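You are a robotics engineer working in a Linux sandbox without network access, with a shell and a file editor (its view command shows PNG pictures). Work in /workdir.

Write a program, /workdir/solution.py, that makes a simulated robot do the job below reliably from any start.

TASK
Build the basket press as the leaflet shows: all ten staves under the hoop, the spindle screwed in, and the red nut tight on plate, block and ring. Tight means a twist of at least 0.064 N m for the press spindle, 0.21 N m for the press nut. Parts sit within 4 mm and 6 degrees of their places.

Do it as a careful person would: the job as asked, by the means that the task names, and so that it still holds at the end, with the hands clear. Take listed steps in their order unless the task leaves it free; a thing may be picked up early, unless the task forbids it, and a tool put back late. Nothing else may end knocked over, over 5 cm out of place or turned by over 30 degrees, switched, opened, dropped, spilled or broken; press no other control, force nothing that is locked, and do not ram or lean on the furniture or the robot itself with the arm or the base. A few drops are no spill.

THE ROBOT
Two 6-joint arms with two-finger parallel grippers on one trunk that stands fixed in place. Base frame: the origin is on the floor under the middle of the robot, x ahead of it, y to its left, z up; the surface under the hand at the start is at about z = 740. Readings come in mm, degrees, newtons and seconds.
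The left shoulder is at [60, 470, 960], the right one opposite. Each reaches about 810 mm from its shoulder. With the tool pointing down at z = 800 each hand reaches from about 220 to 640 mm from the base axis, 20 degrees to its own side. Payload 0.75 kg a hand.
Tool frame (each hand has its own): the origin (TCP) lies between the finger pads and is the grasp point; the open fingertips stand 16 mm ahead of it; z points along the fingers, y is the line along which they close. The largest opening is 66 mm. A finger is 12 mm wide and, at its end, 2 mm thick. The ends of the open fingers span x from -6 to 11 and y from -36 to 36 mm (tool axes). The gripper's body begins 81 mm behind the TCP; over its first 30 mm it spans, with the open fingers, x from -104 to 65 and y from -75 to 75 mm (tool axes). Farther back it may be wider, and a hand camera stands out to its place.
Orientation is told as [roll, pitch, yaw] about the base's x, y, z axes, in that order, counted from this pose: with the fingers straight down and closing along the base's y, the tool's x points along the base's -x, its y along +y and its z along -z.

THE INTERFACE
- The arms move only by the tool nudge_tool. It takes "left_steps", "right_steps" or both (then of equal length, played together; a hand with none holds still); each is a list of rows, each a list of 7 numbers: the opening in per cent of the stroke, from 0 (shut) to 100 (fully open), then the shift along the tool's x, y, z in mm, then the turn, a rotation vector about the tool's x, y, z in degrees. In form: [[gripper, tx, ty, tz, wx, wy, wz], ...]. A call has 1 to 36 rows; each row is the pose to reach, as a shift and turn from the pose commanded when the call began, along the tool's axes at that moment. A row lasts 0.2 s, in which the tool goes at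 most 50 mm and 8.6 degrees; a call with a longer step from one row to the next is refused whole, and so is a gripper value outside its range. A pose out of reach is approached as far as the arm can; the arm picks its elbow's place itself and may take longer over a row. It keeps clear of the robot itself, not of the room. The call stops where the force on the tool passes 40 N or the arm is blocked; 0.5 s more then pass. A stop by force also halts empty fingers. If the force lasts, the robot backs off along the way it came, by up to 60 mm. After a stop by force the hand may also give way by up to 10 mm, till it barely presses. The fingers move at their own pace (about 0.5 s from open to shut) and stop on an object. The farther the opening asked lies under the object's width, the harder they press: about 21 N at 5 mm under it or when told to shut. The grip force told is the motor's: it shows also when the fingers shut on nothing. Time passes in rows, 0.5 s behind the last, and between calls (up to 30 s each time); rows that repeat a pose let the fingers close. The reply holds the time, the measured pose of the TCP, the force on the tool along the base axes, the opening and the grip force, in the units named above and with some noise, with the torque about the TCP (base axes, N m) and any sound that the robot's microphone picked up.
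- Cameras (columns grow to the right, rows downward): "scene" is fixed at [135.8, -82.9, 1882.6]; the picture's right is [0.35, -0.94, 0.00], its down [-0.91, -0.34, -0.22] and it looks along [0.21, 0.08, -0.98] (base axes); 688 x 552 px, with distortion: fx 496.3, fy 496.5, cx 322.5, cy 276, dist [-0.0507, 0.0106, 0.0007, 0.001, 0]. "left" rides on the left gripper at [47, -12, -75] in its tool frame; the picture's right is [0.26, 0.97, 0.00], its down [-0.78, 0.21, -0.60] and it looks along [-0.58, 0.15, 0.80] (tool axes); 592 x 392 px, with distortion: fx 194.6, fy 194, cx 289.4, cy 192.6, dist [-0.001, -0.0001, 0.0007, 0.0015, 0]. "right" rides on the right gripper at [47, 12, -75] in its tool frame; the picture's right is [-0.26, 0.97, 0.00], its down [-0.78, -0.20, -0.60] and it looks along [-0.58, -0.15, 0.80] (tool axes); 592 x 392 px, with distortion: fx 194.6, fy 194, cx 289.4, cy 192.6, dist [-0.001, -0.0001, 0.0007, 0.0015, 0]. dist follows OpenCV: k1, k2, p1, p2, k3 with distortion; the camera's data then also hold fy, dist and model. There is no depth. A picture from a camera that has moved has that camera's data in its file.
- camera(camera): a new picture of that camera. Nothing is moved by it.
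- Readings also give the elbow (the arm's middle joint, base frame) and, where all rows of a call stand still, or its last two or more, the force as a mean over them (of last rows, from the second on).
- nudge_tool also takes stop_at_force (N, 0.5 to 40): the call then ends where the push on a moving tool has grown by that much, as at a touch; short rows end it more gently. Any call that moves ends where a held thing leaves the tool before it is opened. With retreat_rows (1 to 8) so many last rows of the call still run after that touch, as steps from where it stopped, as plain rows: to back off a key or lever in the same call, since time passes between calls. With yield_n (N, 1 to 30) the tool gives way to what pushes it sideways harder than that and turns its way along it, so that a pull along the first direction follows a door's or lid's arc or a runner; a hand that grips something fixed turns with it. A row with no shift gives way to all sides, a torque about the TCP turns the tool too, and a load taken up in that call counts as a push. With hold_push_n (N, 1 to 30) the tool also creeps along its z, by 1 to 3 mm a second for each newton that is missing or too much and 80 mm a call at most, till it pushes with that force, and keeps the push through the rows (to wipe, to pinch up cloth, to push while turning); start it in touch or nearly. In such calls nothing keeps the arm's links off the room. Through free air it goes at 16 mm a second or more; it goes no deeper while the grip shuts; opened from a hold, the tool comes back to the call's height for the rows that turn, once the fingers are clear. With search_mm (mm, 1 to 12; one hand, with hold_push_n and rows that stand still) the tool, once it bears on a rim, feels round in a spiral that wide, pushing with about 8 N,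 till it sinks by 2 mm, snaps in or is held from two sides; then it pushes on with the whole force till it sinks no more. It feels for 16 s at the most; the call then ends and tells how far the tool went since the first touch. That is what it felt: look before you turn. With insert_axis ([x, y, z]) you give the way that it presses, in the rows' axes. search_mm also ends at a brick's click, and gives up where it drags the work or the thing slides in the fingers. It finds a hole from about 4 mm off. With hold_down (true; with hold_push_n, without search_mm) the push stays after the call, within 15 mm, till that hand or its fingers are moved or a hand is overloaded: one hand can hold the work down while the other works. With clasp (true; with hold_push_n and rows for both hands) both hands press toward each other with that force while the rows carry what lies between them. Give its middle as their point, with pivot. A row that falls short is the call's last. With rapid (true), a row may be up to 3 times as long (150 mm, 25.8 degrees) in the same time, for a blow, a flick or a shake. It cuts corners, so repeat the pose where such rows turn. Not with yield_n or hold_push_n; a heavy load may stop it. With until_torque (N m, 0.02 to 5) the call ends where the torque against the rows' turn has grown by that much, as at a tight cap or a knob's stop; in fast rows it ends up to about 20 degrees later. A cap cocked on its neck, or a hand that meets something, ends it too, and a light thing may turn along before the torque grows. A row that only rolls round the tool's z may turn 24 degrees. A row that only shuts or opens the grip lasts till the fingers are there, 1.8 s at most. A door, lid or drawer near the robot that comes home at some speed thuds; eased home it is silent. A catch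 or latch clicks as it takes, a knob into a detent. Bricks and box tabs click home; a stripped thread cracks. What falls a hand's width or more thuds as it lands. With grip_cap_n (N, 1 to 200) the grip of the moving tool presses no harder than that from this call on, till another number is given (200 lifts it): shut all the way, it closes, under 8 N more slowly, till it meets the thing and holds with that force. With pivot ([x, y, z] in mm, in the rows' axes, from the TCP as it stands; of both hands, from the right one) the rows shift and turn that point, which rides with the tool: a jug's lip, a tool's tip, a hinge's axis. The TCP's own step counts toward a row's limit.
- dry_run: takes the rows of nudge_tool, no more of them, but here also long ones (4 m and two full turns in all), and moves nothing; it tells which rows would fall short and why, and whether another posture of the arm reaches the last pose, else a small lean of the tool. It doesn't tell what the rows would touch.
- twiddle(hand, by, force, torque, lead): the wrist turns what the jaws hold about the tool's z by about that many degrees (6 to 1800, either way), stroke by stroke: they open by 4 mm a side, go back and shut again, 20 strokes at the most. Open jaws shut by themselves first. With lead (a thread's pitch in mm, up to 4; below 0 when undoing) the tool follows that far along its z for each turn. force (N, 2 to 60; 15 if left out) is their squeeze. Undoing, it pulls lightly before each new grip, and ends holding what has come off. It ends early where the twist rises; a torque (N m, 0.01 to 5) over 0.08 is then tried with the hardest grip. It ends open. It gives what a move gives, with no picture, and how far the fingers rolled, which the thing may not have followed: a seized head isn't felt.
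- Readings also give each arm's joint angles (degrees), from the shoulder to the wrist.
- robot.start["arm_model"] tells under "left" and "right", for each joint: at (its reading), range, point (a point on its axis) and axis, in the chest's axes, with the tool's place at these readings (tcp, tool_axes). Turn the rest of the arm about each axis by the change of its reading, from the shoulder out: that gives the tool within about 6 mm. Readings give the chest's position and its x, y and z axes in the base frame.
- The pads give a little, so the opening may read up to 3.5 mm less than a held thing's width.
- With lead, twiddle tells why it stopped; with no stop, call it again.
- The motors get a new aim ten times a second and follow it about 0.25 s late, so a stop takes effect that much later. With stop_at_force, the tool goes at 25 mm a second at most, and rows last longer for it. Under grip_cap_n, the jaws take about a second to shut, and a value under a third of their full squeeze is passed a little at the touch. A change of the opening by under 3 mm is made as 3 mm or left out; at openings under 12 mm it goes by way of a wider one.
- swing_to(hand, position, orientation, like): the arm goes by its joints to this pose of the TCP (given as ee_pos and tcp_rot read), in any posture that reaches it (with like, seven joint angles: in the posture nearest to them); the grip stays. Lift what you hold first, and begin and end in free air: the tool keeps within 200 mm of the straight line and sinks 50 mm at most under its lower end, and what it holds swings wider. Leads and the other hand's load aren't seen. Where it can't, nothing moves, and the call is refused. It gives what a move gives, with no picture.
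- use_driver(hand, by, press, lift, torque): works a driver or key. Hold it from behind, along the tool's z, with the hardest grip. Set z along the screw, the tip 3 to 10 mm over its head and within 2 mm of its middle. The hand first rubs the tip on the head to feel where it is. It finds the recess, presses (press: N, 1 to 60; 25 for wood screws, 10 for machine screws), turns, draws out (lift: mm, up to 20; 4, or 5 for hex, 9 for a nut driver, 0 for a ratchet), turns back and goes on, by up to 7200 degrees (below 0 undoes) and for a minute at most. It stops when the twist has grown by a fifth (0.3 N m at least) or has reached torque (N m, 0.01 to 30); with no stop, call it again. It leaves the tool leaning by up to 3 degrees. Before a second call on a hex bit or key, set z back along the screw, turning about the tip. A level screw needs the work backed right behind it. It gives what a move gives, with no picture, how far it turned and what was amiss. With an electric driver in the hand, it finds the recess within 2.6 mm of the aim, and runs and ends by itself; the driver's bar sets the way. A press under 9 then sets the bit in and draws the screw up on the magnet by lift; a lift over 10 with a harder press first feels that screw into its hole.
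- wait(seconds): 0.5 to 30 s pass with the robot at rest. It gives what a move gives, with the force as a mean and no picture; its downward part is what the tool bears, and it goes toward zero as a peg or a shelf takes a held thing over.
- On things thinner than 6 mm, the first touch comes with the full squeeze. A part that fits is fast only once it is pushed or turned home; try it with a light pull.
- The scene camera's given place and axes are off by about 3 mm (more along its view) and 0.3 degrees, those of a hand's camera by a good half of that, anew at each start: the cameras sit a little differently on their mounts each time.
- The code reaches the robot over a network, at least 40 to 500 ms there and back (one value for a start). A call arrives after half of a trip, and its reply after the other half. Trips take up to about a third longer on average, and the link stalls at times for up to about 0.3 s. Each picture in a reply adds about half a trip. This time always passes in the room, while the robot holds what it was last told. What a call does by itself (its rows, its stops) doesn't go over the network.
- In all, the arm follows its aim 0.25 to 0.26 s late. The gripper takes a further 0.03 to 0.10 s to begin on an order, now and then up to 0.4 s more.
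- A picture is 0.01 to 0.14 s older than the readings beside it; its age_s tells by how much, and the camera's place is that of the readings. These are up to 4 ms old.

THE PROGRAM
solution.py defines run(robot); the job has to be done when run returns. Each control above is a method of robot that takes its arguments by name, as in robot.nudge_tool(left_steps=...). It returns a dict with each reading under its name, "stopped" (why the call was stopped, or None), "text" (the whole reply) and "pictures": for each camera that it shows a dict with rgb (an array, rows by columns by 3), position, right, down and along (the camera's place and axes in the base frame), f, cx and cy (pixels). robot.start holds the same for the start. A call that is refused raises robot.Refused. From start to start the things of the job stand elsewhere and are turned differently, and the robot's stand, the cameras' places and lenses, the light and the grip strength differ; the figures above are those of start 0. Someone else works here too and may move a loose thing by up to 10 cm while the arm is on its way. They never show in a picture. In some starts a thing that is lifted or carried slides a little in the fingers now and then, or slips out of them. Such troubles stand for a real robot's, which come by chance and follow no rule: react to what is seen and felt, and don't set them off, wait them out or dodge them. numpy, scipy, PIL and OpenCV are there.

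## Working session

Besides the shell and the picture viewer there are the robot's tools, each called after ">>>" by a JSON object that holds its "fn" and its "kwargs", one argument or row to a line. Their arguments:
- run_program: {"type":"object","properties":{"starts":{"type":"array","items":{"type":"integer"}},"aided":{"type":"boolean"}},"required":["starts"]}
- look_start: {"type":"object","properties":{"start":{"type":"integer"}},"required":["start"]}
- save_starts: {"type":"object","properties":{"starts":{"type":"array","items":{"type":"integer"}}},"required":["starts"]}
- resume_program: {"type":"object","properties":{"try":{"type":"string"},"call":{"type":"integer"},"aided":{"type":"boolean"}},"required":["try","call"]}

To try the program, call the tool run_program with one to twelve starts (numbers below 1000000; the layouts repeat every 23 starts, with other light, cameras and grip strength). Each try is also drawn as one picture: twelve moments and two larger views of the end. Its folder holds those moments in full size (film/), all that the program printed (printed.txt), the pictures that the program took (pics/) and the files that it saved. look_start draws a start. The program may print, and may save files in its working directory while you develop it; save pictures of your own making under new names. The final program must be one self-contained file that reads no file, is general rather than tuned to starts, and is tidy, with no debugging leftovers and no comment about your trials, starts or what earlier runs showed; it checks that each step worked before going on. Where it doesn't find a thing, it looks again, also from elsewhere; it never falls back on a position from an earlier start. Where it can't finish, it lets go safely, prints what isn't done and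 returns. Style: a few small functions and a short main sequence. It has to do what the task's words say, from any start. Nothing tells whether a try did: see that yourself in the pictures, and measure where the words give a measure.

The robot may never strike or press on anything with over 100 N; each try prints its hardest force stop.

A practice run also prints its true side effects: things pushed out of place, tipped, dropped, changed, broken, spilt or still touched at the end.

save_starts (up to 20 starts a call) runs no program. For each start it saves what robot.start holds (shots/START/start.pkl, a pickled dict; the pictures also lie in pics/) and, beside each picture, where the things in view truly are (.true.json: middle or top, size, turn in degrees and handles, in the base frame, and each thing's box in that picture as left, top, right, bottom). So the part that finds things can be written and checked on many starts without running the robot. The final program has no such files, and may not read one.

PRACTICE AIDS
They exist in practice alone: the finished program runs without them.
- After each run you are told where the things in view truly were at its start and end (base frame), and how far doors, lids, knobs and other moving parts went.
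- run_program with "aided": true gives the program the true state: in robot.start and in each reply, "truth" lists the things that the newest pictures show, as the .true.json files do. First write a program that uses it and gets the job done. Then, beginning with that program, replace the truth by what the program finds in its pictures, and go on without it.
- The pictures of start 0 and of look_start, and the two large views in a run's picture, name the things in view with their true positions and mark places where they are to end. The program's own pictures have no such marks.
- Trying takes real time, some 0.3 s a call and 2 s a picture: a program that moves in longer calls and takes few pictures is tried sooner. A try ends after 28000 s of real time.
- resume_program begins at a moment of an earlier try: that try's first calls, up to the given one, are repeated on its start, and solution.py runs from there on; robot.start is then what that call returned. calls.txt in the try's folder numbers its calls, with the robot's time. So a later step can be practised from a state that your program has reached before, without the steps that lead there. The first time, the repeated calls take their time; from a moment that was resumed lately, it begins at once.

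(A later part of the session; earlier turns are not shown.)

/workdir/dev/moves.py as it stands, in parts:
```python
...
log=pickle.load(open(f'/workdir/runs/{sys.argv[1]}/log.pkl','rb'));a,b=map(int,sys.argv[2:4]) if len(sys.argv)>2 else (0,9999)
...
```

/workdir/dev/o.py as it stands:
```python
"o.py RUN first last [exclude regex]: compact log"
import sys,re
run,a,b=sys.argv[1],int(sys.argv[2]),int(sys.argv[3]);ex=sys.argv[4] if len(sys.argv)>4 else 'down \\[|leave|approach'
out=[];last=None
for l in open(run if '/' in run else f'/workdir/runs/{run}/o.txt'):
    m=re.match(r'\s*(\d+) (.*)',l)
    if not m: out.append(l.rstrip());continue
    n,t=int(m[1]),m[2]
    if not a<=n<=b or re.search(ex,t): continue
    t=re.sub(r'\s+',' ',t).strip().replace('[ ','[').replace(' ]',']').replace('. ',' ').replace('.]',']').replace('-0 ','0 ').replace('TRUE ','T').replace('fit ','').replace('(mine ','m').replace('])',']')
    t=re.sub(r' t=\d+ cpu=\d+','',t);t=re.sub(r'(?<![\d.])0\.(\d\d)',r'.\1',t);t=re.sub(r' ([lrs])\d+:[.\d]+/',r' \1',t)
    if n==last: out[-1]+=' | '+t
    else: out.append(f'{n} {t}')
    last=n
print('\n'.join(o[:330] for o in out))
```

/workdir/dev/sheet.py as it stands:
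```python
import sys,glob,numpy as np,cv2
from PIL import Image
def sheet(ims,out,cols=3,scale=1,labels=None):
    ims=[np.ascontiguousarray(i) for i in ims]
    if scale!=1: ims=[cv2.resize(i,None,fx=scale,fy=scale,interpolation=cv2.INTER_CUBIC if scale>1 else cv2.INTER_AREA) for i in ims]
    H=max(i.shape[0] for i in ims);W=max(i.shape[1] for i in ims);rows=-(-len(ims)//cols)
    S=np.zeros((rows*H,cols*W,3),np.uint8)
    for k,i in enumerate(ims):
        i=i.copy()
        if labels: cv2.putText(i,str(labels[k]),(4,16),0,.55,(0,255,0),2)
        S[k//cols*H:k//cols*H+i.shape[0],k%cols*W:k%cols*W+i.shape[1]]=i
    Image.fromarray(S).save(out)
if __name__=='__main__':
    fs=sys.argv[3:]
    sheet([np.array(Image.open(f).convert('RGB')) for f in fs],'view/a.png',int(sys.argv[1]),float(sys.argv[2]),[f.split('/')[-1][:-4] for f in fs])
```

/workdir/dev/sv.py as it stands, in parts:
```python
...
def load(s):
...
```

View /workdir/runs/033_start0/film.png

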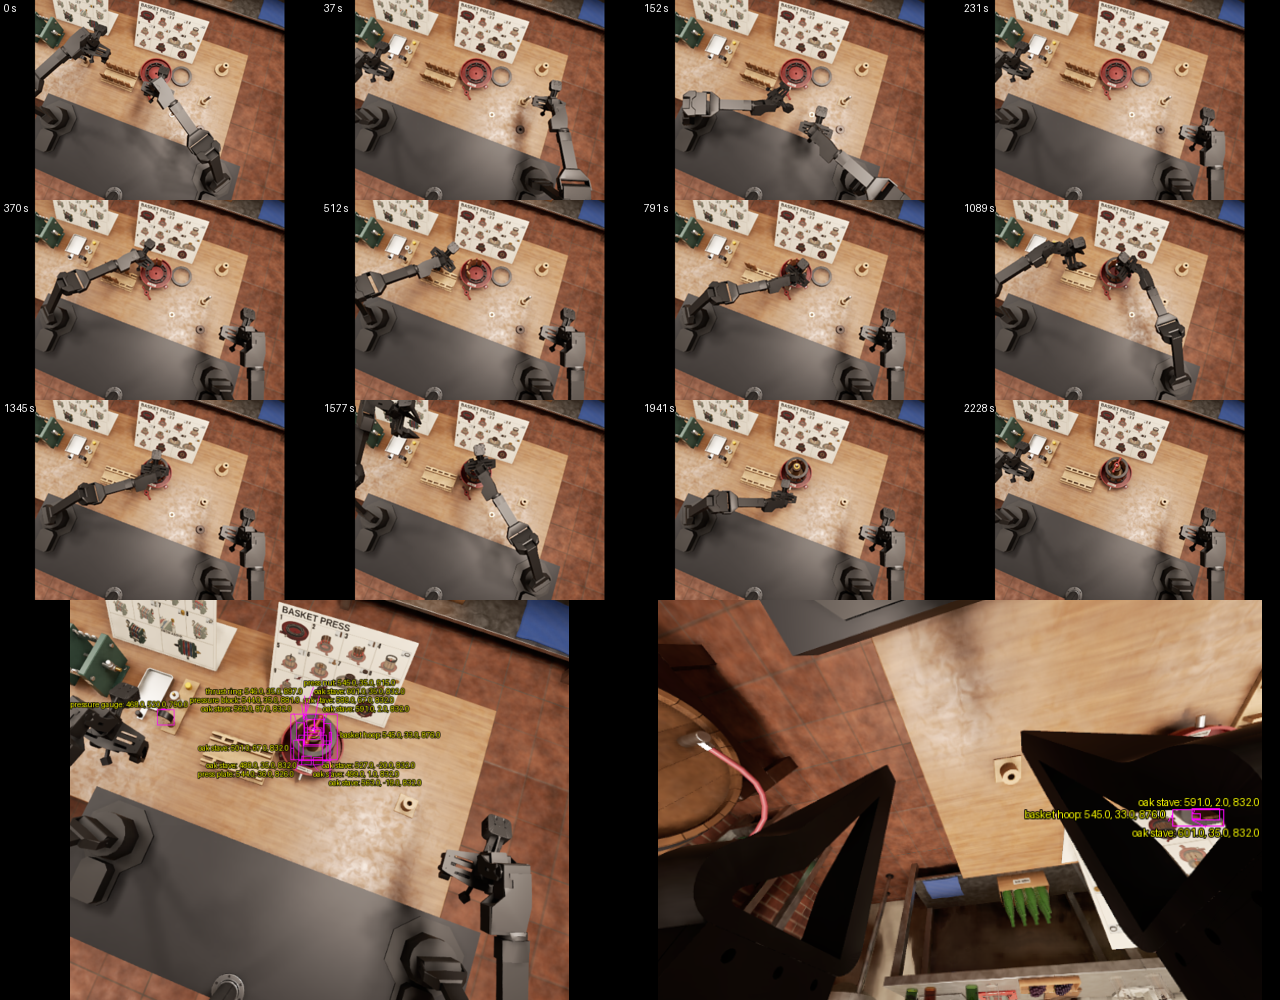

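```bash
cd /workdir && grep -E "STEP|TROUBLE|END|POCKET|plan" runs/033_start0/o.txt | cut -c1-110; python3 dev/o.py 033_start5 38 200 | cut -c1-260 | head -70
```

```text
   0 STEP finding the parts t=0 cpu=1
  54 STEP the first five staves t=221 cpu=57
  54 POCKET 0 t=221 cpu=64
  54 plan stave L10/w28/t50/z104/d0 to seat t=221 cpu=65
  90 POCKET 1 t=285 cpu=68
  90 plan stave L1/w10/t30/z97/d0 to seat t=285 cpu=69
 122 POCKET 2 t=338 cpu=74
 122 plan stave L1/w10/t20/z96/d0 to seat t=338 cpu=75
 156 POCKET 3 t=393 cpu=78
 156 plan stave L1/w10/t20/z96/d0 to seat t=393 cpu=79
 189 POCKET 4 t=442 cpu=83
 189 plan stave L8/w10/t30/z97/d5 to seat t=442 cpu=84
 217 STEP the other five staves t=492 cpu=88
 217 POCKET 8 t=492 cpu=96
 217 plan stave L9/w28/t40/z105/d0 to seat t=492 cpu=97
 251 POCKET 9 t=561 cpu=99
 251 plan stave L2/w10/t20/z96/d0 to [480.8  38.1 782.1] t=561 cpu=104
 288 plan stave R6/w10/t50/z104/d9 to seat t=627 cpu=109
 339 POCKET 7 t=710 cpu=112
 339 plan stave L2/w10/t40/z97/d0 to seat t=710 cpu=112
 421 POCKET 6 t=835 cpu=117
 421 plan stave L1/w10/t20/z96/d0 to seat t=835 cpu=118
 452 POCKET 5 t=884 cpu=121
 452 plan stave L2/w10/t20/z96/d0 to seat t=884 cpu=121
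 489 STEP the hoop t=943 cpu=125
 489 plan hoop R9/w16/t40/z22/d5 to seat t=943 cpu=126
 535 STEP starting the spindle t=1035 cpu=146
 535 plan spindle R12/w13/t50/z136/d0 to seat t=1035 cpu=146
 605 STEP screwing the spindle in t=1179 cpu=188
 703 STEP the plate t=1486 cpu=199
 703 plan plate R9/w42/t50/z91/d28 to seat t=1486 cpu=200
 776 STEP the block t=1624 cpu=228
 776 plan block R6/w52/t40/z24/d3 to seat t=1624 cpu=228
 850 STEP the ring t=1773 cpu=266
 850 plan ring R7/w36/t40/z22/d8 to seat t=1773 cpu=267
 912 STEP starting the nut t=1905 cpu=308
 912 plan nut L7/w30/t30/z24/d0 to seat t=1905 cpu=310
 951 STEP tightening the nut t=2000 cpu=334
1082 END t=2228 cpu=355
40 base 20 .52* .51 .51 r498 | calibrated [19.9 51 39.3 32.7 75.8 -129.6] [-0.9 0.7 -0.3 0 0 0.1] | doubt [1.3 1.5 1.9] 51
42 base 20 .64* .63 .65 r449 | calibrated [72 47.7 67.3 -61 64.9 -136.4] [-1.1 -1.2 -1.8 0.2 0 0.4] | doubt [1 1.3 1.5] 51
45 base 20 .54* .53 .56 r528 | calibrated [26 20.7 124.6 122.5 28.3 -83.5] [0.3 0.3 -0.2 -0.2 -0.1 0.6]
46 STEP the first five staves | POCKET 0 | plan stave L7/w10/t50/z104/d0 to [633 18.6 782.2]
49 rack 11 .81* l573
51 rack 11 .85* l634
54 gripped 8.8 miss [-1 0.6 -0.3] [0.1 -0.4 0]
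57 stave 1 .90* l66 | in hand [-1.3 -0.4 -0.2 -0.1 0.7 0.2] T[505 284 905] yaw -81 tilt 1 m[-1.9 1 -0.9]
59 leaflet 18 .77* l159 | base 1 .44* l96 | TROUBLE the place for the stave is not where it was
61 rack 10 .74* l305 | stave 1 .93* l67
63 rack 10 .81* l564 | stave 1 .89* l52 | align [1.1 -0.5 -2.3 -0.2 0.2 -0.2] T[507 284 821] yaw -82 tilt 1 m[-0.4 1.7 -0.6]
69 wiggled [-1.2 -1.5 2.6 -0.1 0.2 -0.1] [-3.1 -0.2 0.6]
70 rack 10 .81* l544 | stave 1 .82* l45 | height 1.8 owed 0.0 T[507 287 803] yaw -82 tilt 0 m[-0.6 1.1 -1.5]
73 rack 10 .80* l548 | stave 1 .80* l54 | placed [0 -0.2 -0.3 0.1 0 0] T[507 287 800] yaw -82 tilt 0 m[-0.5 0.1 -0.6]
77 rack 11 .81* l557 | plan stave L8/w10/t50/z96/d0 to [633.3 18.6 782.2]
80 rack 11 .80* l593
82 rack 11 .82* l635
89 gripped 8.8 miss [1.3 -1.5 0.5] [-0.4 -0.3 0.6]
92 stave 1 .88* l64 | in hand [1.3 -0.2 0.2 -0.2 -0.2 0] T[506 286 905] yaw -81 tilt 2 m[-0.4 1.1 -0.9]
94 base 1 .96* l109 | stave 1 .85* l63
96 base 1 .95* l128 | stave 1 .81* l63 | align [0.5 1.7 1.8 0.1 0.1 -0.2] T[641 21 860] yaw -53 tilt 1 m[-6 -2.1 -3]
108 base 1 .93* l157 | stave 1 .77* l56 | height -1.7 owed 7.5 T[640 20 833] yaw -54 tilt 3 m[-6.5 -1.5 -2.6]
112 leaflet 18 .74* l168 | base 1 .28* l89 | stave 1 .55* l57 | placed [0 0.2 0.9 -1.4 0.1 -0] T[641 19 832] yaw -54 tilt 0 m[-6.4 0.3 1] | plan stave R36/w30/t60/z99/d0 to seat
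119 leaflet 18 .77* r251 | base 2 .75* r63
121 base 2 .70* .88* r157
125 gripped 28.3 miss [-0.6 0 -0.3] [0.5 -0.7 -0.8]
129 stave 1 .91* r91 | in hand [0.7 0.4 2.4 0.6 -1.2 -1.3] T[624 -6 877] yaw -54 tilt 1 m[-3.3 0.9 -0.6]
131 leaflet 18 .75* r127 | stave 1 .93* r91
133 leaflet 18 .57* .51 .49 r269 | base 1 .08* r44 | TROUBLE the place for the stave is not where it was
136 leaflet 18 .80* r137 | stave 1 .95* r91
138 leaflet 18 .56* .55 .57 r243 | base 1 .06* r45
141 leaflet 18 .80* r249 | stave 1 .94* r92
143 leaflet 18 .74* r308 | base 1 .03* r26
149 stave 1 .32* .32 .33 l37
170 find stave [(0.2, [808.0, 204.0], (0.4, [888.0, 408.0], (.25, [802.0, -230.0], (.29, [880.0, 204.0]]
172 stave 1 .50* .50 .39 l36
192 find stave [(.35, [802.0, 204.0], (.33, [804.0, -230.0], (.32, [776.0, 204.0], (.34, [828.0, 204.0]]
194 stave 1 .21* .17 .16 l27
197 stave 1 .13* .22* .00 None
198 END
```

```bash
cd /workdir && python3 dev/o.py 033_start0 489 951 | cut -c1-250
```

```text
489 base 10 .86* l528 | stave 1 .76* l53 | placed [0 0.1 0.4 -0.2 0 0.2] T[488 35 832] yaw 91 tilt 0 m[-6.9 3 0.5] | STEP the hoop | plan hoop R9/w16/t40/z22/d5 to seat
495 hoop 1 .88* r102
497 base 19 .62* .67 .67 r10 | hoop 1 .80* r80
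504 gripped 15.7 miss [0.6 0.1 0.1] [0 0.2 -0.1]
508 hoop 1 .81* r74 | in hand [-0.8 0.2 1 0 -0.6 0.4] T[610 -153 768] yaw -74 tilt 2 m[-4.9 5.5 -2]
511 base 11 .76* r234 | hoop 1 .78* r75
516 base 11 .69* .68 .71 r211 l268 | hoop 1 .46* .53 .55* r74 l99 | align [-3.3 0.4 -3.1 0.5 -0.3 0.7] T[542 32 895] yaw -38 tilt 1 m[-7.4 4.4 -1.5]
521 base 11 .69* .72 .72 r222 l274 | hoop 1 .56* .60 .59 r75 l100 | align [-1.2 -0.6 -1.9 0.7 -1.3 0.7] T[544 33 895] yaw -38 tilt 2 m[-7.2 3.8 -0.3]
526 wiggled [-2.9 0.2 -0.4 -0.8 0.7 0.6] [4.6 6 -3.7]
528 base 11 .61* .61 .61 r187 l214 | hoop 1 .65* .66 .63 r75 l103 | height -0.1 owed 0.0 T[542 32 877] yaw -38 tilt 1 m[-7.9 3.5 -0.5]
535 base 11 .65* .66 .63 r254 l212 | hoop 1 .69* r99 l109 | placed [-2 -0.8 -2 0 0 0] T[545 33 876] yaw -38 tilt 0 m[-8.6 3.4 -1.3] | STEP starting the spindle | plan spindle R12/w13/t50/z136/d0 to seat
539 base 18 .48* .51 .54 r117 | holder 2 .86* r51
541 base 18 .49* .46 .49 r88 | holder 2 .84* r64
547 gripped 13.1 miss [0 0.1 -0.1] [0.1 0.2 -0.4]
551 spindle 1 .90* r43 | in hand [0 0.1 -0.8 0.2 1.1 -0.3] T[480 -316 895] yaw -93 tilt 2 m[-2.8 5.8 -0.8]
554 base 12 .67* .64 .63 r351 | spindle 1 .69* .82* r44
559 base 12 .64* .63 .64 r391 l291 | spindle 1 .69* .65 .70 r43 l13 | align [-1.9 0.7 -2.7 -0.2 0 -0] T[545 38 855] yaw 60 tilt 3 m[-8.8 -1.2 2.4]
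567 pulled [0.9 -3.2 19.1] [-4 -6.4 -1.9] T[548 34 874] yaw -6 tilt 1 m[-11.4 4.1 0.1]
569 base 12 .58* .59 .61 r310 l258 | spindle 1 .17* .68* .76 r41 l12 | height 22.1 owed -2.9 T[548 34 874] yaw -6 tilt 1 m[-8.5 4.1 2.2]
574 base 12 .63* .63 .63 r396 l288 | spindle 1 .50* .73* r43 l15 | align [-8.7 1.2 -1.2 0.4 2.4 0.4] T[543 32 855] yaw 64 tilt 0 m[-7.3 1.3 3.9]
580 base 12 .62* .62 .62 r406 l282 | spindle 1 .61* .74* r42 l15 | align [-5.4 0.6 -1.4 0.1 2.5 0.2] T[544 33 855] yaw 64 tilt 2 m[-7.2 3.6 3.7]
585 base 12 .62* .62 .62 r403 l282 | spindle 1 .66* .76* r43 l14 | align [-4.8 -0.1 -1.2 -0.6 3.2 -0.1] T[544 35 855] yaw 64 tilt 2 m[-7 3 3.8]
590 base 12 .64* .64 .64 r412 l281 | spindle 1 .68* .69 .69 r43 l14 | align [-0.2 -0.9 0.1 -0.6 3.3 -0.2] T[546 39 856] yaw 64 tilt 2 m[-7 3.4 4.1]
598 pulled [-6.2 -0.2 3] [7.4 5.3 -10.7] T[545 35 854] yaw 18 tilt 0 m[-10 5 5]
600 base 12 .59* .59 .58 r384 l240 | spindle 1 .26* .66* .67 r50 l11 | height 4.9 owed -19.0 T[545 35 854] yaw 18 tilt 0 m[-13.3 4.7 4.9]
605 base 12 .63* .64 .66 r286 l281 | spindle 1 .47* r38 l17 | placed [0 0.1 1.2 -0.1 0 -0] T[545 35 854] yaw 17 tilt 0 m[-7.3 3.8 1.3] | STEP screwing the spindle in | strokes left 100 L0/w13/t40/z137
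611 base 13 .57* .56 .61 l362
613 base 13 .52* .62* .60 l402
619 stroke .28 13.0 [-1 -0.5 -1.9] [.02, -.21, .06] T[545 35 854] yaw -85 tilt 0 m[-7.2 3.6 0.1]
623 stroke .56 13.1 [-1.6 -0.6 1.1] [.03, -.24, .06] T[545 35 853] yaw 169 tilt 0 m[-7.2 3.6 1.1]
627 stroke .83 13.1 [-2.4 1.7 -0.6] [-.07, -.23, .07] T[545 35 853] yaw 61 tilt 0 m[-7.2 3.6 1.1]
631 stroke 1.11 13.1 [-1.8 -1 0.7] [-0.1, -.26, .07] T[545 35 852] yaw -53 tilt 0 m[-7.2 3.6 2.1]
635 stroke 1.38 13.1 [-1.7 0.2 0.2] [.04, -.21, 0.1] T[545 35 851] yaw -162 tilt 0 m[-7.2 3.6 3.1]
639 stroke 1.66 13.1 [-2.5 1 0.6] [.07, -.15, .07] T[545 35 851] yaw 86 tilt 0 m[-7.2 3.6 3.1]
643 stroke 1.94 13.1 [-3 1.4 -0.6] [.03, -.23, .08] T[545 35 850] yaw -29 tilt 0 m[-7.2 3.6 4.1]
647 stroke 2.22 13.1 [-3.4 1.5 -0.4] [.05, -.21, .09] T[545 35 850] yaw -140 tilt 0 m[-7.2 3.6 4.1]
651 stroke 2.49 13.1 [-1.4 -0.2 0.2] [.08, -0.2, .03] T[545 35 849] yaw 107 tilt 0 m[-7.2 3.6 5.1]
655 stroke 2.77 13.0 [-2.5 0.5 -0.2] [0.1, -.17, .07] T[545 35 848] yaw 2 tilt 0 m[-7.2 3.6 6.1]
659 stroke 3.05 13.0 [-2.8 2 -1.1] [.07, -0.2, .08] T[545 35 848] yaw -106 tilt 0 m[-7.2 3.6 6.1]
663 stroke 3.32 13.1 [-0.3 -0.9 0.9] [.06, -.19, .06] T[545 35 847] yaw 149 tilt 0 m[-7.2 3.6 7.1]
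667 stroke 3.60 13.1 [-2.7 0.6 0.1] [.09, -.16, .08] T[545 35 847] yaw 39 tilt 0 m[-7.2 3.6 7.1]
671 stroke 3.88 13.1 [-1.1 0 -0.5] [0.1, -.15, .05] T[545 35 846] yaw -72 tilt 0 m[-7.2 3.6 8.1]
675 stroke 4.15 13.1 [-2.6 1 -0.1] [-0.1, -.23, .06] T[545 35 845] yaw 176 tilt 0 m[-7.2 3.6 9.1]
679 stroke 4.43 13.1 [-4.5 1.8 0.6] [.01, -.22, .18] T[545 35 845] yaw 135 tilt 0 m[-7.2 3.6 9.1]
683 stroke 4.70 13.1 [-5.5 3.1 0.3] [.08, -.15, .16] T[545 35 845] yaw 135 tilt 0 m[-7.2 3.6 9.1]
687 stroke 4.98 13.1 [-3.9 1.7 0.4] [.03, -.21, .16] T[545 35 845] yaw 135 tilt 0 m[-7.2 3.6 9.1]
691 stroke 5.25 13.1 [-5 3 0.5] [.02, -.16, .19] T[545 35 845] yaw 135 tilt 0 m[-7.2 3.6 9.1]
695 stroke 5.53 13.1 [-4.3 3.2 1.1] [.04, -.17, .18] T[545 35 845] yaw 135 tilt 0 m[-7.2 3.6 9.1]
699 stroke 5.81 13.1 [-3.4 2.5 -0.4] [.01, -.17, .18] T[545 35 845] yaw 135 tilt 0 m[-7.2 3.6 9.1]
703 base 12 .52* .73* l224 | spindle 1 .50* l21 | placed [-0.1 0 0.9 0 0 0] T[545 35 845] yaw 135 tilt 0 m[-7.3 3.7 1] | STEP the plate | plan plate R9/w42/t50/z91/d28 to seat
708 base 19 .00* .00 .00 None | plate 1 .83* r87
710 plate 1 .85* r123
715 gripped 41.2 miss [-0.6 -0.2 -0.7] [0.5 -0.1 0.5]
718 plate 1 .80* r123 | in hand [-1.5 0.1 -0.1 0 -0.8 -0] T[733 -369 818] yaw -80 tilt 3 m[-3.3 7.5 -0.4]
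720 leaflet 6 .70* .68 .91* r60 | plate 1 .73* r123
725 base 13 .54* .51 .51 None l179 | plate 1 .61* .62 .62 r123 l47 | align [-2.9 -0.5 -4.5 -0.2 0.5 0] T[539 31 966] yaw -35 tilt 1 m[-3.3 5.7 -3.4]
730 base 13 .52* .58 .56 None l182 | plate 1 .65* .62 .62 r123 l47 | align [-1.2 -0.6 -0.6 0.1 0.3 -0.1] T[541 32 970] yaw -35 tilt 1 m[-3.7 5.2 -3.5]
742 wiggled [-0.4 0 68.9 -0.3 0.2 0.1] [-1.6 -3 -1.1]
744 base 13 .66* .65 .65 r154 l172 | plate 1 .38* .74* r123 l32 | height 71.7 owed 0.0 T[545 35 897] yaw -44 tilt 2 m[-6.7 3.3 0.8]
748 base 13 .56* .54 .55 None l183 | plate 1 .38* .71* .69 r120 l47 | align [0.1 -2.7 -5.3 0 0.3 -0] T[545 33 962] yaw -44 tilt 1 m[-5.6 3.2 -0.2]
753 base 13 .59* .57 .56 None l181 | plate 1 .73* r121 l47 | align [-0.9 -0.5 0.1 -0.1 0.8 0.1] T[544 34 967] yaw -44 tilt 1 m[-6.2 3.8 0.2]
772 base 13 .59* .60 .63 r221 l178 | plate 1 .59* .70* .69 r73 l20 | height 29.1 owed 0.0 T[545 36 854] yaw -44 tilt 1 m[-6.5 3.4 1.2]
776 base 13 .63* .63 .62 r339 l199 | plate 1 .70* r78 l18 | placed [-0.4 0.5 1.9 0 -0.1 -0] T[544 35 826] yaw -43 tilt 0 m[-6.8 3.6 2] | STEP the block | plan block R6/w52/t40/z24/d3 to seat
781 base 19 .00* .00 .00 None | block 1 .62* .62 .61 r83
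783 base 19 .00* .00 .00 None | block 1 .82* r77
790 gripped 50.4 miss [-0.2 -0.5 1] [0.2 -0.4 -0.1]
793 block 1 .76* r69 | in hand [-1.8 -0.1 1.2 0.1 -0.3 -0.1] T[304 -349 797] yaw -99 tilt 1 m[-1.2 4.1 0.3]
796 base 14 .61* .66 .66 r317 | block 1 .77* r69
801 base 14 .60* .61 .61 r352 l240 | block 1 .71* .68 .69 r69 l19 | align [-0.8 0.6 0.6 0.2 0.2 -0.1] T[543 33 935] yaw -174 tilt 1 m[-6.1 5.2 -0.3]
808 wiggled [1.9 0.5 31.9 0.1 -0.6 0.1] [5.6 6.4 -1]
810 base 14 .59* .59 .59 r362 l226 | block 1 .37* .69* .71 r70 l19 | height 31.5 owed 0.0 T[544 35 913] yaw -176 tilt 5 m[-5.7 4.4 -0.4]
814 base 14 .62* .62 .63 r339 l242 | block 1 .37* .62* .61 r70 l20 | align [-2.1 0.5 -4.5 0.5 0.4 -0.1] T[542 32 930] yaw -179 tilt 1 m[-5.9 5.2 -0.4]
819 base 14 .58* .60 .60 r343 l241 | block 1 .64* .63 .64 r69 l20 | align [-0.9 -0.7 -3.7 0.6 0.9 -0.2] T[544 32 931] yaw -179 tilt 0 m[-6.2 5.3 -0.6]
827 wiggled [2 0.6 32.1 -0.3 -0.3 0.2] [10.2 10.8 -1.3]
829 base 14 .61* .61 .61 r353 l227 | block 1 .64* .66 .66 r69 l19 | height 31.8 owed 0.0 T[544 34 913] yaw -179 tilt 1 m[-5.7 5.1 -0.1]
833 base 14 .63* .60 .61 r340 l240 | block 1 .46* .63* .62 r69 l21 | align [0 0 -5.1 0 0.8 0] T[544 33 930] yaw -180 tilt 1 m[-6.1 5.5 -1]
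846 base 14 .61* .60 .61 r267 l212 | block 1 .57* .54 .54 r62 l16 | height 0.6 owed 0.0 T[546 35 882] yaw -180 tilt 2 m[-6.3 4.5 -0.3]
850 base 14 .62* .63 .64 r316 l232 | block 1 .52* r71 l22 | placed [-0.6 -0.3 0.5 0 -0.1 -0] T[546 35 881] yaw -180 tilt 0 m[-8.4 2.8 0.6] | STEP the ring | plan ring R7/w36/t40/z22/d8 to seat
855 base 19 .00* .00 .00 None | ring 1 .82* r67
857 base 19 .00* .00 .00 None | ring 1 .81* r62
864 gripped 34.2 miss [-1 1.3 2.8] [0.1 0.3 -0]
868 ring 1 .82* r46 | in hand [-2.8 -0.1 2.7 0 0.1 0.1] T[331 -150 789] yaw -151 tilt 1 m[-2.8 3 0.5]
870 base 15 .68* .66 .67 r322 | ring 1 .78* r46
875 base 15 .62* .64 .61 r353 l264 | ring 1 .70* .72 .72 r46 l16 | align [-0.9 -0.1 -0.2 -0.1 0.4 0.2] T[544 34 927] yaw 89 tilt 0 m[-6.9 3.6 0.9]
879 wiggled [1.1 0.1 15.3 0 -0.1 0.2] [5.7 7 -1.6]
881 base 15 .60* .60 .60 r374 l261 | ring 1 .30* .72* .67 r47 l15 | height 15.1 owed 0.0 T[545 35 912] yaw 89 tilt 6 m[-6.4 4 0.2]
885 base 15 .63* .64 .64 r347 l264 | ring 1 .41* .73* r46 l16 | align [-2.1 -0.3 -5.6 0.4 5.4 -0.2] T[543 32 923] yaw 90 tilt 5 m[-6.2 5 -0.5]
891 base 15 .60* .61 .61 r359 l262 | ring 1 .54* .69* .71 r47 l16 | align [-2.4 -0.7 -3.7 0.2 -1.1 0.1] T[543 32 924] yaw 90 tilt 3 m[-6.6 4.1 0.4]
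896 base 15 .61* .62 .63 r361 l266 | ring 1 .66* .66 .68 r47 l16 | align [-1.6 -0.2 -1.7 0.1 -1.7 0.3] T[544 33 926] yaw 90 tilt 4 m[-7.4 3.9 0.4]
908 base 15 .62* .61 .61 r368 l257 | ring 1 .69* .77 .78* r40 l15 | height 2.2 owed 0.2 T[545 34 899] yaw 90 tilt 5 m[-7.3 3.6 0.3]
912 base 15 .63* .65 .64 r336 l278 | ring 1 .69* r37 l20 | placed [-0.1 -0.3 1.4 0 0 0] T[545 35 897] yaw 90 tilt 0 m[-7.1 3.1 1.5] | STEP starting the nut | plan nut L7/w30/t30/z24/d0 to seat
918 base 19 .45* .49 .50 l408 | nut 1 .63* .68 .71* l61
920 base 19 .44* .53* .52 l337 | nut 1 .72* .69 .70 l69
926 gripped 29.6 miss [-0.6 -1.7 -0.7] [0.3 0 -0]
930 nut 1 .61* .69* .79* l65 | in hand [-2.8 0.6 2.3 1.1 -2.7 3.6] T[386 51 790] yaw 134 tilt 2 m[-3.4 3.4 -1.7]
932 base 16 .56* .60 .62 l309 | nut 1 .83* l65
937 base 16 .53* .53 .53 l303 r227 | nut 1 .76* l65 r15 | align [-1.3 1.1 -3.8 0.6 0.6 0.2] T[541 36 934] yaw 104 tilt 2 m[-4.6 2.9 -1.7]
944 pulled [-3 5.5 5.2] [-3.4 2.9 -10.2] T[545 35 926] yaw 47 tilt 0 m[-8.4 7.1 3.7]
946 base 16 .55* .55 .56 l301 r228 | nut 1 .26* .51* .64* l55 r18 | height -3.1 owed -16.8 T[545 35 926] yaw 47 tilt 0 m[-6.5 2.1 -1.5]
951 base 16 .58* .58 .59 l279 r227 | nut 1 .76* l71 r22 | placed [0.2 0.2 -1.7 0 0 -13.3] T[545 35 926] yaw 47 tilt 0 m[-6.9 3.4 -0.1] | STEP tightening the nut | crank left [-42.1 40]
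```

```bash
cd /workdir && python3 dev/o.py 033_start0 730 744 'leave|approach' | cut -c1-150; python3 dev/o.py 033_start0 801 846 'leave|approach|fit' | cut -c1-150; python3 dev/o.py 033_start0 875 908 'leave|approach|fit' | cut -c1-150;  python3 dev/o.py 033_start0 951 1082 | sed 's/ tilt 0//; s/ m\[[^]]*\]//g' | cut -c1-100 | awk 'NR<14 || NR>72'
```

```text
730 base 13 .52* .58 .56 None l182 | plate 1 .65* .62 .62 r123 l47 | align [-1.2 -0.6 -0.6 0.1 0.3 -0.1] T[541 32 970] yaw -35 tilt 1 m[-3.7 5.2 -3.5]
733 down [0.7 1.2 114.2] 6.1 [0.3 0.9 0.1]
734 down [-0.7 -0.3 105.7] 0.0 [2.8 2.9 0]
735 down [-0.2 0.3 102.5] 1.8 [3.8 4.9 1.6]
736 down [-0.5 0.4 97.1] 0.0 [2.7 2.3 -0.1]
737 down [-0.1 0.2 94] 2.0 [1.7 1.9 0.2]
738 down [0.2 0.4 83.9] 1.9 [1.4 1.2 0.1]
739 down [0.3 1 70.1] 0.0 [-3.7 -4.3 -1.9]
740 down [1.7 1.8 63.3] 5.2 [-2.8 -3.9 -1.8]
741 down [2.6 2.4 56.7] 10.6 [-1.3 -1.5 -0.5]
742 wiggled [-0.4 0 68.9 -0.3 0.2 0.1] [-1.6 -3 -1.1]
744 base 13 .66* .65 .65 r154 l172 | plate 1 .38* .74* r123 l32 | height 71.7 owed 0.0 T[545 35 897] yaw -44 tilt 2 m[-6.7 3.3 0.8]
801 align [-0.8 0.6 0.6 0.2 0.2 -0.1] T[543 33 935] yaw -174 tilt 1 m[-6.1 5.2 -0.3]
804 down [-0.1 0 44.7] 0.0 [5.2 5.3 0.1]
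805 down [0 -0.1 43.4] 3.7 [2.2 2.7 -1.1]
806 down [0.2 0.4 42.3] 7.6 [6.3 6.4 1]
807 down [0.9 0.9 41] 11.2 [5 5.1 2.4]
808 wiggled [1.9 0.5 31.9 0.1 -0.6 0.1] [5.6 6.4 -1]
810 height 31.5 owed 0.0 T[544 35 913] yaw -176 tilt 5 m[-5.7 4.4 -0.4]
814 align [-2.1 0.5 -4.5 0.5 0.4 -0.1] T[542 32 930] yaw -179 tilt 1 m[-5.9 5.2 -0.4]
819 align [-0.9 -0.7 -3.7 0.6 0.9 -0.2] T[544 32 931] yaw -179 tilt 0 m[-6.2 5.3 -0.6]
823 down [0 -0.5 44.8] 0.0 [3.9 3.1 1.2]
824 down [0.4 0.1 42] 2.2 [3.2 4.2 0.8]
825 down [1 1.4 41.7] 6.9 [-5.2 -6.4 -1.2]
826 down [1.4 1.8 41.5] 11.7 [-1.4 -1.2 0.3]
827 wiggled [2 0.6 32.1 -0.3 -0.3 0.2] [10.2 10.8 -1.3]
829 height 31.8 owed 0.0 T[544 34 913] yaw -179 tilt 1 m[-5.7 5.1 -0.1]
833 align [0 0 -5.1 0 0.8 0] T[544 33 930] yaw -180 tilt 1 m[-6.1 5.5 -1]
837 down [0.6 0.7 48.5] 3.5 [4.4 6.4 0.2]
838 down [0.3 0.4 44.3] 0.8 [2.9 2.8 0.2]
839 down [0.2 1.6 40.4] 1.1 [4.1 5.8 0.7]
840 down [0.8 2.4 38.4] 4.0 [3.4 4.8 1.3]
841 down [0.4 2 32.2] 0.0 [3.4 5 0.5]
842 down [0.4 2 19.8] 0.0 [4.4 4.8 1.2]
843 down [1.1 2.3 10.8] 2.9 [1.4 2.3 0.4]
844 down [1.3 2.7 -2.9] 0.0 [2 2.9 3.9]
846 height 0.6 owed 0.0 T[546 35 882] yaw -180 tilt 2 m[-6.3 4.5 -0.3]
875 align [-0.9 -0.1 -0.2 -0.1 0.4 0.2] T[544 34 927] yaw 89 tilt 0 m[-6.9 3.6 0.9]
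877 down [0.2 0.2 27.2] 4.5 [2 1.3 -0.7]
878 down [1.1 1.3 27.7] 10.0 [3.5 3.7 -0.6]
879 wiggled [1.1 0.1 15.3 0 -0.1 0.2] [5.7 7 -1.6]
881 height 15.1 owed 0.0 T[545 35 912] yaw 89 tilt 6 m[-6.4 4 0.2]
885 align [-2.1 -0.3 -5.6 0.4 5.4 -0.2] T[543 32 923] yaw 90 tilt 5 m[-6.2 5 -0.5]
891 align [-2.4 -0.7 -3.7 0.2 -1.1 0.1] T[543 32 924] yaw 90 tilt 3 m[-6.6 4.1 0.4]
896 align [-1.6 -0.2 -1.7 0.1 -1.7 0.3] T[544 33 926] yaw 90 tilt 4 m[-7.4 3.9 0.4]
900 down [0.6 -0.3 21] 0.5 [3.2 3.1 -0.6]
901 down [1.1 0.2 19.5] 4.0 [2.6 2.8 0.5]
902 down [0.9 0.9 16.2] 1.7 [1.4 3.2 1]
903 down [1.1 1.1 13.9] 4.4 [1.3 1.4 1.7]
904 down [1 1.3 11.6] 7.1 [0.6 1.8 1.3]
905 down [1.3 1.3 6.2] 0.0 [1 0.9 0.9]
906 down [1.2 1.3 -0.8] 0.2 [0.9 1.1 1.4]
908 height 2.2 owed 0.2 T[545 34 899] yaw 90 tilt 5 m[-7.3 3.6 0.3]
951 base 16 .58* .58 .59 l279 r227 | nut 1 .76* l71 r22 | placed [0.2 0.2 -1.7 0 0 -13.3] T[545 35 9
956 base 16 .68* .67 .69 l155 | nut 1 .63* l97 | entry 219 height 12.4 T[545 35 926] yaw 47
960 base 16 .52* .65* .67 l161 | nut 1 .78* l108 | entry 250 height 10.2 T[545 35 925] yaw -104
964 base 16 .66* .70 .70 l146 | nut 1 .83* l103 | entry 246 height 9.2 T[545 35 924] yaw 72
968 base 16 .59* .64 .63 l154 | nut 1 .81* l104 | entry 245 height 7.9 T[545 35 923] yaw -108
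972 base 16 .59* .67* .67 l154 | nut 1 .87* l103 | entry 247 height 7.4 T[545 35 922] yaw 73
976 base 16 .53* .64* .65 l168 | nut 1 .88* l109 | entry 247 height 6.7 T[545 35 921] yaw -107
980 base 16 .65* .69 .69 l159 | nut 1 .81* l98 | entry 245 height 5.5 T[545 35 920] yaw 72
984 base 16 .57* .61 .60 l167 | nut 1 .78* l103 | entry 245 height 4.4 T[545 35 919] yaw -108
986 push 240 6.2 [] T[545 35 919] yaw -108
987 push 225 5.6 [] T[545 35 919] yaw -114
988 push 210 2.9 [] T[545 35 919] yaw -125
989 push 195 2.5 [] T[545 35 919] yaw -137
1057 push 195 2.2 [3 3 3 3.7] T[545 35 915] yaw -138
1058 push 180 0.3 [3 3 3 3] T[545 35 915] yaw -149
1059 push 165 1.6 [3 3 3 3] T[545 35 915] yaw -164
1060 push 150 4.6 [3.5 3 3.2 3.2] T[545 35 915] yaw 176
1061 push 135 4.8 [4.1 4.3 4 5.4] T[545 35 915] yaw 162
1062 push 120 4.9 [5.7 5.2 4.2 3.8] T[545 35 915] yaw 145
1063 push 105 5.4 [5.9 5.5 3 5.4] T[545 35 915] yaw 132
1064 push 90 6.9 [5.7 4.9 5.6 6.1] T[545 35 915] yaw 119
1065 push 75 9.3 [6.1 6.2 6.5 6] T[545 35 915] yaw 106
1066 push 60 9.7 [4.8 5.5 4.6 5.5] T[545 35 915] yaw 93
1067 push 45 9.3 [4.6 4.6 4.3 4.5] T[545 35 915] yaw 85
1069 base 16 .58* .63 .67* l201 | nut 1 .87* l108 | entry 259 height -0.5 T[545 35 915] yaw 85
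1071 push 255 6.4 [] T[545 35 915] yaw 85
1072 push 240 6.6 [6.2 6.5 6.6 5.5 6.2] T[545 35 915] yaw 84
1073 push 225 9.6 [5.6 5.1 5.3 5 5] T[545 35 915] yaw 84
1074 push 210 8.5 [3 4.3 3.3 4.7 4] T[545 35 915] yaw 83
1075 push 195 8.6 [3 3 3 3.7 3] T[545 35 915] yaw 83
1076 push 180 7.6 [3 3 3 3 3] T[545 35 915] yaw 82
1077 push 165 9.6 [3 3 3 3 3] T[545 35 915] yaw 82
1078 push 150 19.4 [3.5 3 3.2 3.2 4.6] T[545 35 915] yaw 82
1080 base 16 .51* .51 .52 l326 | nut 1 .60* l45 | placed [-0.1 0.1 -0.8 0 0 6.6] T[545 35 915] yaw 8
1082 END
```

```bash
cd /workdir && export OMP_NUM_THREADS=1 && cat dev/moves.py; python3 - <<'E'
import pickle,numpy as np
np.set_printoptions(suppress=True,precision=1,linewidth=200)
L=pickle.load(open('runs/033_start0/log.pkl','rb'))
for n,name,k,r in L:
    if 1055<=n<=1080 and name=='nudge_tool':
        print(n,np.array(r['left_ee_pos']),np.array(r['left_tcp_rot']),np.array(r['left_contact_force']),'%.1f'%np.linalg.norm(r['left_contact_force']),r['left_wrist_torque'])
E
```

```text
"moves.py RUN [first last]: when the true things moved"
import sys,pickle,numpy as np
log=pickle.load(open(f'/workdir/runs/{sys.argv[1]}/log.pkl','rb'));a,b=map(int,sys.argv[2:4]) if len(sys.argv)>2 else (0,9999)
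last=None
for n,name,k,r in log:
    t=r.get('truth')
    if not t or not a<=n<=b: continue
    s=[(x['name'],tuple(np.round(x['centre']).astype(int).tolist()),round(x['yaw'])) for x in t]
    if last is not None:
        new=[x for x in s if all(x[0]!=y[0] or np.linalg.norm(np.subtract(x[1],y[1]))>1.5 for y in last)]
        if new: print(n,name,' '.join('%s%s/%d'%(x[0].split()[-1],x[1],x[2]) for x in new).replace(', ',','))
        last=[y for y in last if all(x[0]!=y[0] or np.linalg.norm(np.subtract(x[1],y[1]))>25 for x in s)]+s
    else: last=s
1055 [501.1  25.7 924.3] [ -1.8 -42.1 -24.9] [ 4.1 -4.8 -0.7] 6.4 [0.03, -0.04, 0.05]
1056 [502.1  35.5 924.6] [ -1.7 -42.  -27.9] [ 3.6 -4.9  0. ] 6.1 [0.09, 0.03, 0.0]
1057 [506.4  45.7 924.4] [ -1.5 -42.1 -31.2] [ 4.4 -4.7 -0.9] 6.5 [0.09, 0.04, 0.01]
1058 [511.6  52.9 925. ] [ -0.9 -42.3 -34.5] [ 3.6 -3.7 -1. ] 5.3 [0.13, 0.04, 0.02]
1059 [519.5  60.  926.3] [ -0.6 -42.5 -37.8] [-3.   1.7 -0.3] 3.5 [0.07, 0.05, -0.02]
1060 [530.1  65.8 924.4] [  0.2 -42.1 -41.3] [-5.4  1.6  0. ] 5.6 [-0.09, -0.09, -0.03]
1061 [539.3  67.3 924.2] [  0.5 -41.9 -44.5] [-4.9  2.1 -0.8] 5.4 [-0.03, -0.1, -0.02]
1062 [551.7  70.3 922.5] [  0.4 -41.7 -47.5] [-4.3  3.5 -0.2] 5.5 [-0.01, -0.05, 0.03]
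1063 [560.   67.2 921.9] [  0.6 -41.8 -50.6] [-4.6  2.9 -0.4] 5.5 [-0.05, -0.13, 0.06]
1064 [568.5  63.4 921.1] [  0.9 -41.3 -53.7] [-5.9  3.7  0.1] 7.0 [-0.04, -0.08, 0.04]
1065 [574.6  56.7 919.9] [  1.2 -41.  -57.4] [-7.5  6.2  0.7] 9.8 [0.02, -0.08, -0.04]
1066 [580.1  50.  919.8] [  1.4 -40.7 -60.8] [-9.1  7.3 -0.5] 11.7 [-0.05, -0.1, -0.04]
1067 [585.7  44.3 917.6] [  1.1 -40.7 -63.2] [-8.9  8.9 -1.2] 12.6 [-0.01, -0.08, 0.02]
1068 [576.6  50.  963.7] [  1.1 -41.7 -58.6] [-0.1 -0.2 -1.7] 1.7 [-0.08, -0.03, 0.01]
1070 [511.6   3.8 921.2] [ -1.6 -41.4 -18.6] [ 0.3 -1.6  2.1] 2.7 [0.05, 0.1, 0.08]
1071 [506.4   5.9 920.8] [ -1.7 -41.5 -18.7] [ 3.8 -5.2 -0.3] 6.4 [0.08, 0.02, 0.02]
1072 [498.8  11.  923.5] [ -2.2 -41.8 -21.7] [ 2.9 -6.  -0.2] 6.7 [0.11, 0.05, 0.09]
1073 [492.8  16.2 924.4] [ -2.  -42.  -25.8] [ 4.4 -9.4 -1.7] 10.5 [0.03, 0.01, 0.02]
1074 [489.3  20.3 925.6] [ -2.1 -42.4 -29.4] [ 1.6 -9.   0.1] 9.1 [0.09, 0.07, 0.04]
1075 [487.9  23.2 926.1] [ -1.9 -42.7 -33.7] [  2.7 -11.    0.5] 11.3 [0.11, 0.04, 0.02]
1076 [487.3  25.5 926.7] [ -1.7 -42.6 -37.5] [  1.  -11.2   0.4] 11.3 [0.11, 0.05, 0.0]
1077 [488.   26.2 927. ] [ -1.6 -42.5 -40.7] [-12.4   1.4   4.5] 13.3 [0.18, 0.09, 0.08]
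1078 [488.7  26.8 926.5] [ -1.7 -41.7 -44.5] [-22.6   6.8   7.2] 24.7 [0.05, -0.09, 0.18]
1079 [504.   14.5 963.7] [ -1.6 -41.5 -20.9] [ 0.7 -0.1 -2. ] 2.1 [-0.07, -0.08, -0.04]
```

```bash
cd /workdir && python3 - <<'E'
import pickle,collections,os,glob,time
L=pickle.load(open('runs/033_start0/log.pkl','rb'))
print(collections.Counter((name,tuple(r.get('pictures',{}))) for n,name,k,r in L))
for d in ('033_start0','033_start5'):
    f=sorted(glob.glob(f'runs/{d}/pics/*.png'));print(len(f),[ (os.path.basename(x)[:4],time.strftime('%M:%S',time.gmtime(os.path.getmtime(x)))) for x in f[::max(1,len(f)//10)]])
    print([(os.path.basename(x),time.strftime('%H:%M:%S',time.gmtime(os.path.getmtime(x)))) for x in sorted(glob.glob(f'runs/{d}/*'))][::3])
E
du -sh runs; df -h /workdir | tail -1; cat dev/replay.py dev/u1.py
```

```text
Counter({('nudge_tool', ()): 852, ('camera', ('left',)): 151, ('camera', ('right',)): 78, ('camera', ('scene',)): 1})
233 [('000_', '00:00'), ('076_', '00:00'), ('1129', '00:00'), ('219_', '00:00'), ('321_', '00:00'), ('436_', '00:00'), ('553_', '00:00'), ('632_', '00:00'), ('807_', '00:00'), ('905_', '00:00'), ('990_', '00:00')]
[('calls.txt', '00:00:00'), ('ck0090.pkl', '02:13:45'), ('ck0189.pkl', '02:16:54'), ('ck0339.pkl', '02:20:54'), ('ck0489.pkl', '02:24:16'), ('ck0703.pkl', '02:32:30'), ('ck0912.pkl', '02:41:12'), ('film.png', '00:00:00'), ('pics', '02:47:01'), ('start.pkl', '02:08:52')]
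68 [('000_', '00:00'), ('011_', '00:00'), ('029_', '00:00'), ('052_', '00:00'), ('077_', '00:00'), ('101_', '00:00'), ('136_', '00:00'), ('162_', '00:00'), ('182_', '00:00'), ('196_', '00:00'), ('210_', '00:00'), ('226_', '00:00')]
[('calls.txt', '00:00:00'), ('film', '02:17:49'), ('o.txt', '02:17:36'), ('solution.py', '02:08:51')]
1.7G	runs
/dev/vda        252G  4.4G   77G   6% /
"""Replays a logged try offline. replay(run, ck, stop) -> module namespace, cell; hooks: on_fit(ns,cell,views,things,share)"""
import sys,os,glob,pickle,re,numpy as np,cv2
from PIL import Image
sys.path.insert(0,'/workdir/dev')
from sheet import sheet
class Stop(BaseException): pass
class Refused(Exception): pass
def load_log(run):
    log=pickle.load(open(f'/workdir/runs/{run}/log.pkl','rb'))
    pngs=[f for f in sorted(glob.glob(f'/workdir/runs/{run}/pics/*.png'),key=lambda f:int(os.path.basename(f).split('_')[0])) if not os.path.basename(f).startswith('000')]
    cams=[e for e in log if e[1]=='camera']
    files=dict(zip([e[0] for e in cams][::-1],pngs[::-1]))
    return log,files
class Replay:
    Refused=Refused
    def __init__(s,run,ck,stop):
        s.log,s.files=load_log(run);s.stop=stop
        s.start=pickle.load(open(f'/workdir/runs/{run}/start.pkl','rb'))
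        s.i=next(i for i,e in enumerate(s.log) if e[0]>ck or 'refused' in e[3] and e[0]==ck)
    def __getattr__(s,name):
        if name=='adopt': raise AttributeError
        def call(**k):
            if s.i>=len(s.log): raise Stop
            n,nm,kw,r=s.log[s.i]
            if n>s.stop: raise Stop
            if nm!=name: print('DIVERGED at',n,nm,name);raise Stop
            s.i+=1
            if 'refused' in r: raise Refused(r['refused'])
            r=dict(r)
            if name=='camera': r['pictures']={c:{**p,'rgb':np.array(Image.open(s.files[n]).convert('RGB'))} for c,p in r['pictures'].items()}
            return r
        return call
def replay(run,ck,stop,on_fit=None,current=False,patch=None):
    os.makedirs('/tmp/replay',exist_ok=True);os.chdir('/tmp/replay')
    if current:
        import build;src=build.source()
    else: src=open(f'/workdir/runs/{run}/solution.py').read()
    src=re.sub(r'\nRESUME = .*','\nRESUME = %r'%((run,ck),) if ck else '\nRESUME = None',src)
    if not os.path.exists(f'/workdir/runs/{run}/ck%04d.pkl'%ck): print('no checkpoint')
    ns={'__name__':'prog'};exec(compile(src,'solution.py','exec'),ns);box=[]
    res=ns['resumed']
    def resumed(c,u):
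        c,u=res(c,u);box.append(c);return c,u
    ns['resumed']=resumed;ns['mark']=lambda *a:''
    if on_fit:
        refit=ns['refit']
        def hooked(views,things,*a,**k):
            share=refit(views,things,*a,**k);on_fit(ns,box[0],views,things,share);return share
        ns['refit']=hooked
    if patch: patch(ns)
    ns['Log'].save=lambda s:None
    try: ns['run'](Replay(run,ck,stop))
    except Stop: pass
    os.chdir('/workdir')
    return ns,box[0]
def paint(rgb,polys,scale=3,box=None,gamma=.7,dots=None):
    im=((rgb/255.)**gamma*255).astype(np.uint8);x0,y0,x1,y1=box or (0,0,im.shape[1],im.shape[0])
    im=cv2.resize(im[y0:y1,x0:x1],None,fx=scale,fy=scale,interpolation=cv2.INTER_CUBIC)
    f=lambda uv:(((np.clip(uv,-3000,3000)-[x0,y0]+.5)*scale-.5)*16).astype(np.int32)
    for c,ls in polys:
        for uv in ls: cv2.polylines(im,[f(uv)],False,c,1,cv2.LINE_AA,4)
    return im
def overlay(v,things,size=None,out=520,bare=False):
    C=v.eye();L=[];sc=v.occluders()
    for t in things: L+=list(v.visible(t,C,sc)[1])
    h,w=v.image.shape[:2]
    c=np.array(L)[:,1] if L else np.array([[0,0],[w,h]]);size=int(min(size or (c.max(0)-c.min(0)).max()+40,h));c=(c.min(0)+c.max(0))/2
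    x0=int(np.clip(c[0]-size/2,0,w-size));y0=int(np.clip(c[1]-size/2,0,h-size))
    return paint(v.picture['rgb'],[] if bare else [((0,255,0),L)],out/size,(x0,y0,x0+size,y0+size),.8)
if __name__=='__main__':
    "replay.py RUN kind|all calls... : overlays after the fits"
    run,kind,calls=sys.argv[1],sys.argv[2],[int(a) for a in sys.argv[3:]]
    ck=int(os.environ.get("CK",-1));ck=ck if ck>=0 else max(int(f[-8:-4]) for f in glob.glob(f'/workdir/runs/{run}/ck*.pkl') if int(f[-8:-4])<min(calls))
    ims={}
    def on_fit(ns,cell,views,things,share):
        for v in views:
            if v.tag[1] in calls and kind in ('all',things[0].kind):
                ims[v.tag[1]]=overlay(v,cell.things if kind=='all' else things,size=int(os.environ.get('SIZE',0)),out=int(os.environ.get('OUT',520)))
    replay(run,ck,max(calls)+1,on_fit)
    sheet(list(ims.values()),'/workdir/view/a.png',min(3,len(ims)),labels=list(ims))
from replay import *
import copy
def grab(run,ck,call,index=0):
    "state just before the index-th refit on the picture of that call"
    got=[];seen=[]
    def patch(ns):
        refit=ns['refit']
        def hooked(views,things):
            if views and views[-1].tag[1]==call:
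                seen.append(1)
                if len(seen)>index: got.append((views,things));raise Stop
            return refit(views,things)
        ns['refit']=hooked
    ns,cell=replay(run,ck,call+1,patch=patch)
    return ns,cell,*got[0]
if __name__=='__main__':
    ns,cell,views,things=grab('030_start0',29,112);globals().update({k:v for k,v in ns.items() if k[0]!='_'})
    b=cell.belief;x,P=b.x.copy(),b.P.copy();v=views[0];ims=[overlay(v,cell.things,300)];arm=cell.arms[0]
    print(np.degrees(arm.q));T0=arm.link.pose();R0=things[0].pose()
    M=np.linalg.inv(adjoint(T0))@(arm.link.motion()-things[0].motion());s=np.sqrt(np.diag(M@P@M.T));print('sigma',s[:3],np.degrees(s[3:]))
    for what,scale in (('r',0),('r',2),('r',5),('l',1),('l',2),('l',4)):
        b.x,b.P=x.copy(),P.copy()
        if what=='r': things[0].loosen(scale)
        else: b.loosen(arm.link.stray,scale*3*arm.link.STRAY)
        sh=v.fit(things,0);print(what,scale,sh,v.last.count,v.last.surprise,err(arm.link.pose(),T0),err(things[0].pose(),R0))
        ims.append(overlay(v,cell.things,300))
    sheet(ims[:6],'view/a.png',3)
```

```bash
cd /workdir && export OMP_NUM_THREADS=1 OPENBLAS_NUM_THREADS=1 && CK=46 OUT=500 SIZE=260 python3 dev/replay.py 033_start5 base 59 94 112 119 133 143 2>&1 | tail -3
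```

```text
Trying again: the place for the stave is not where it was.
Trying again: the place for the stave is not where it was.
```

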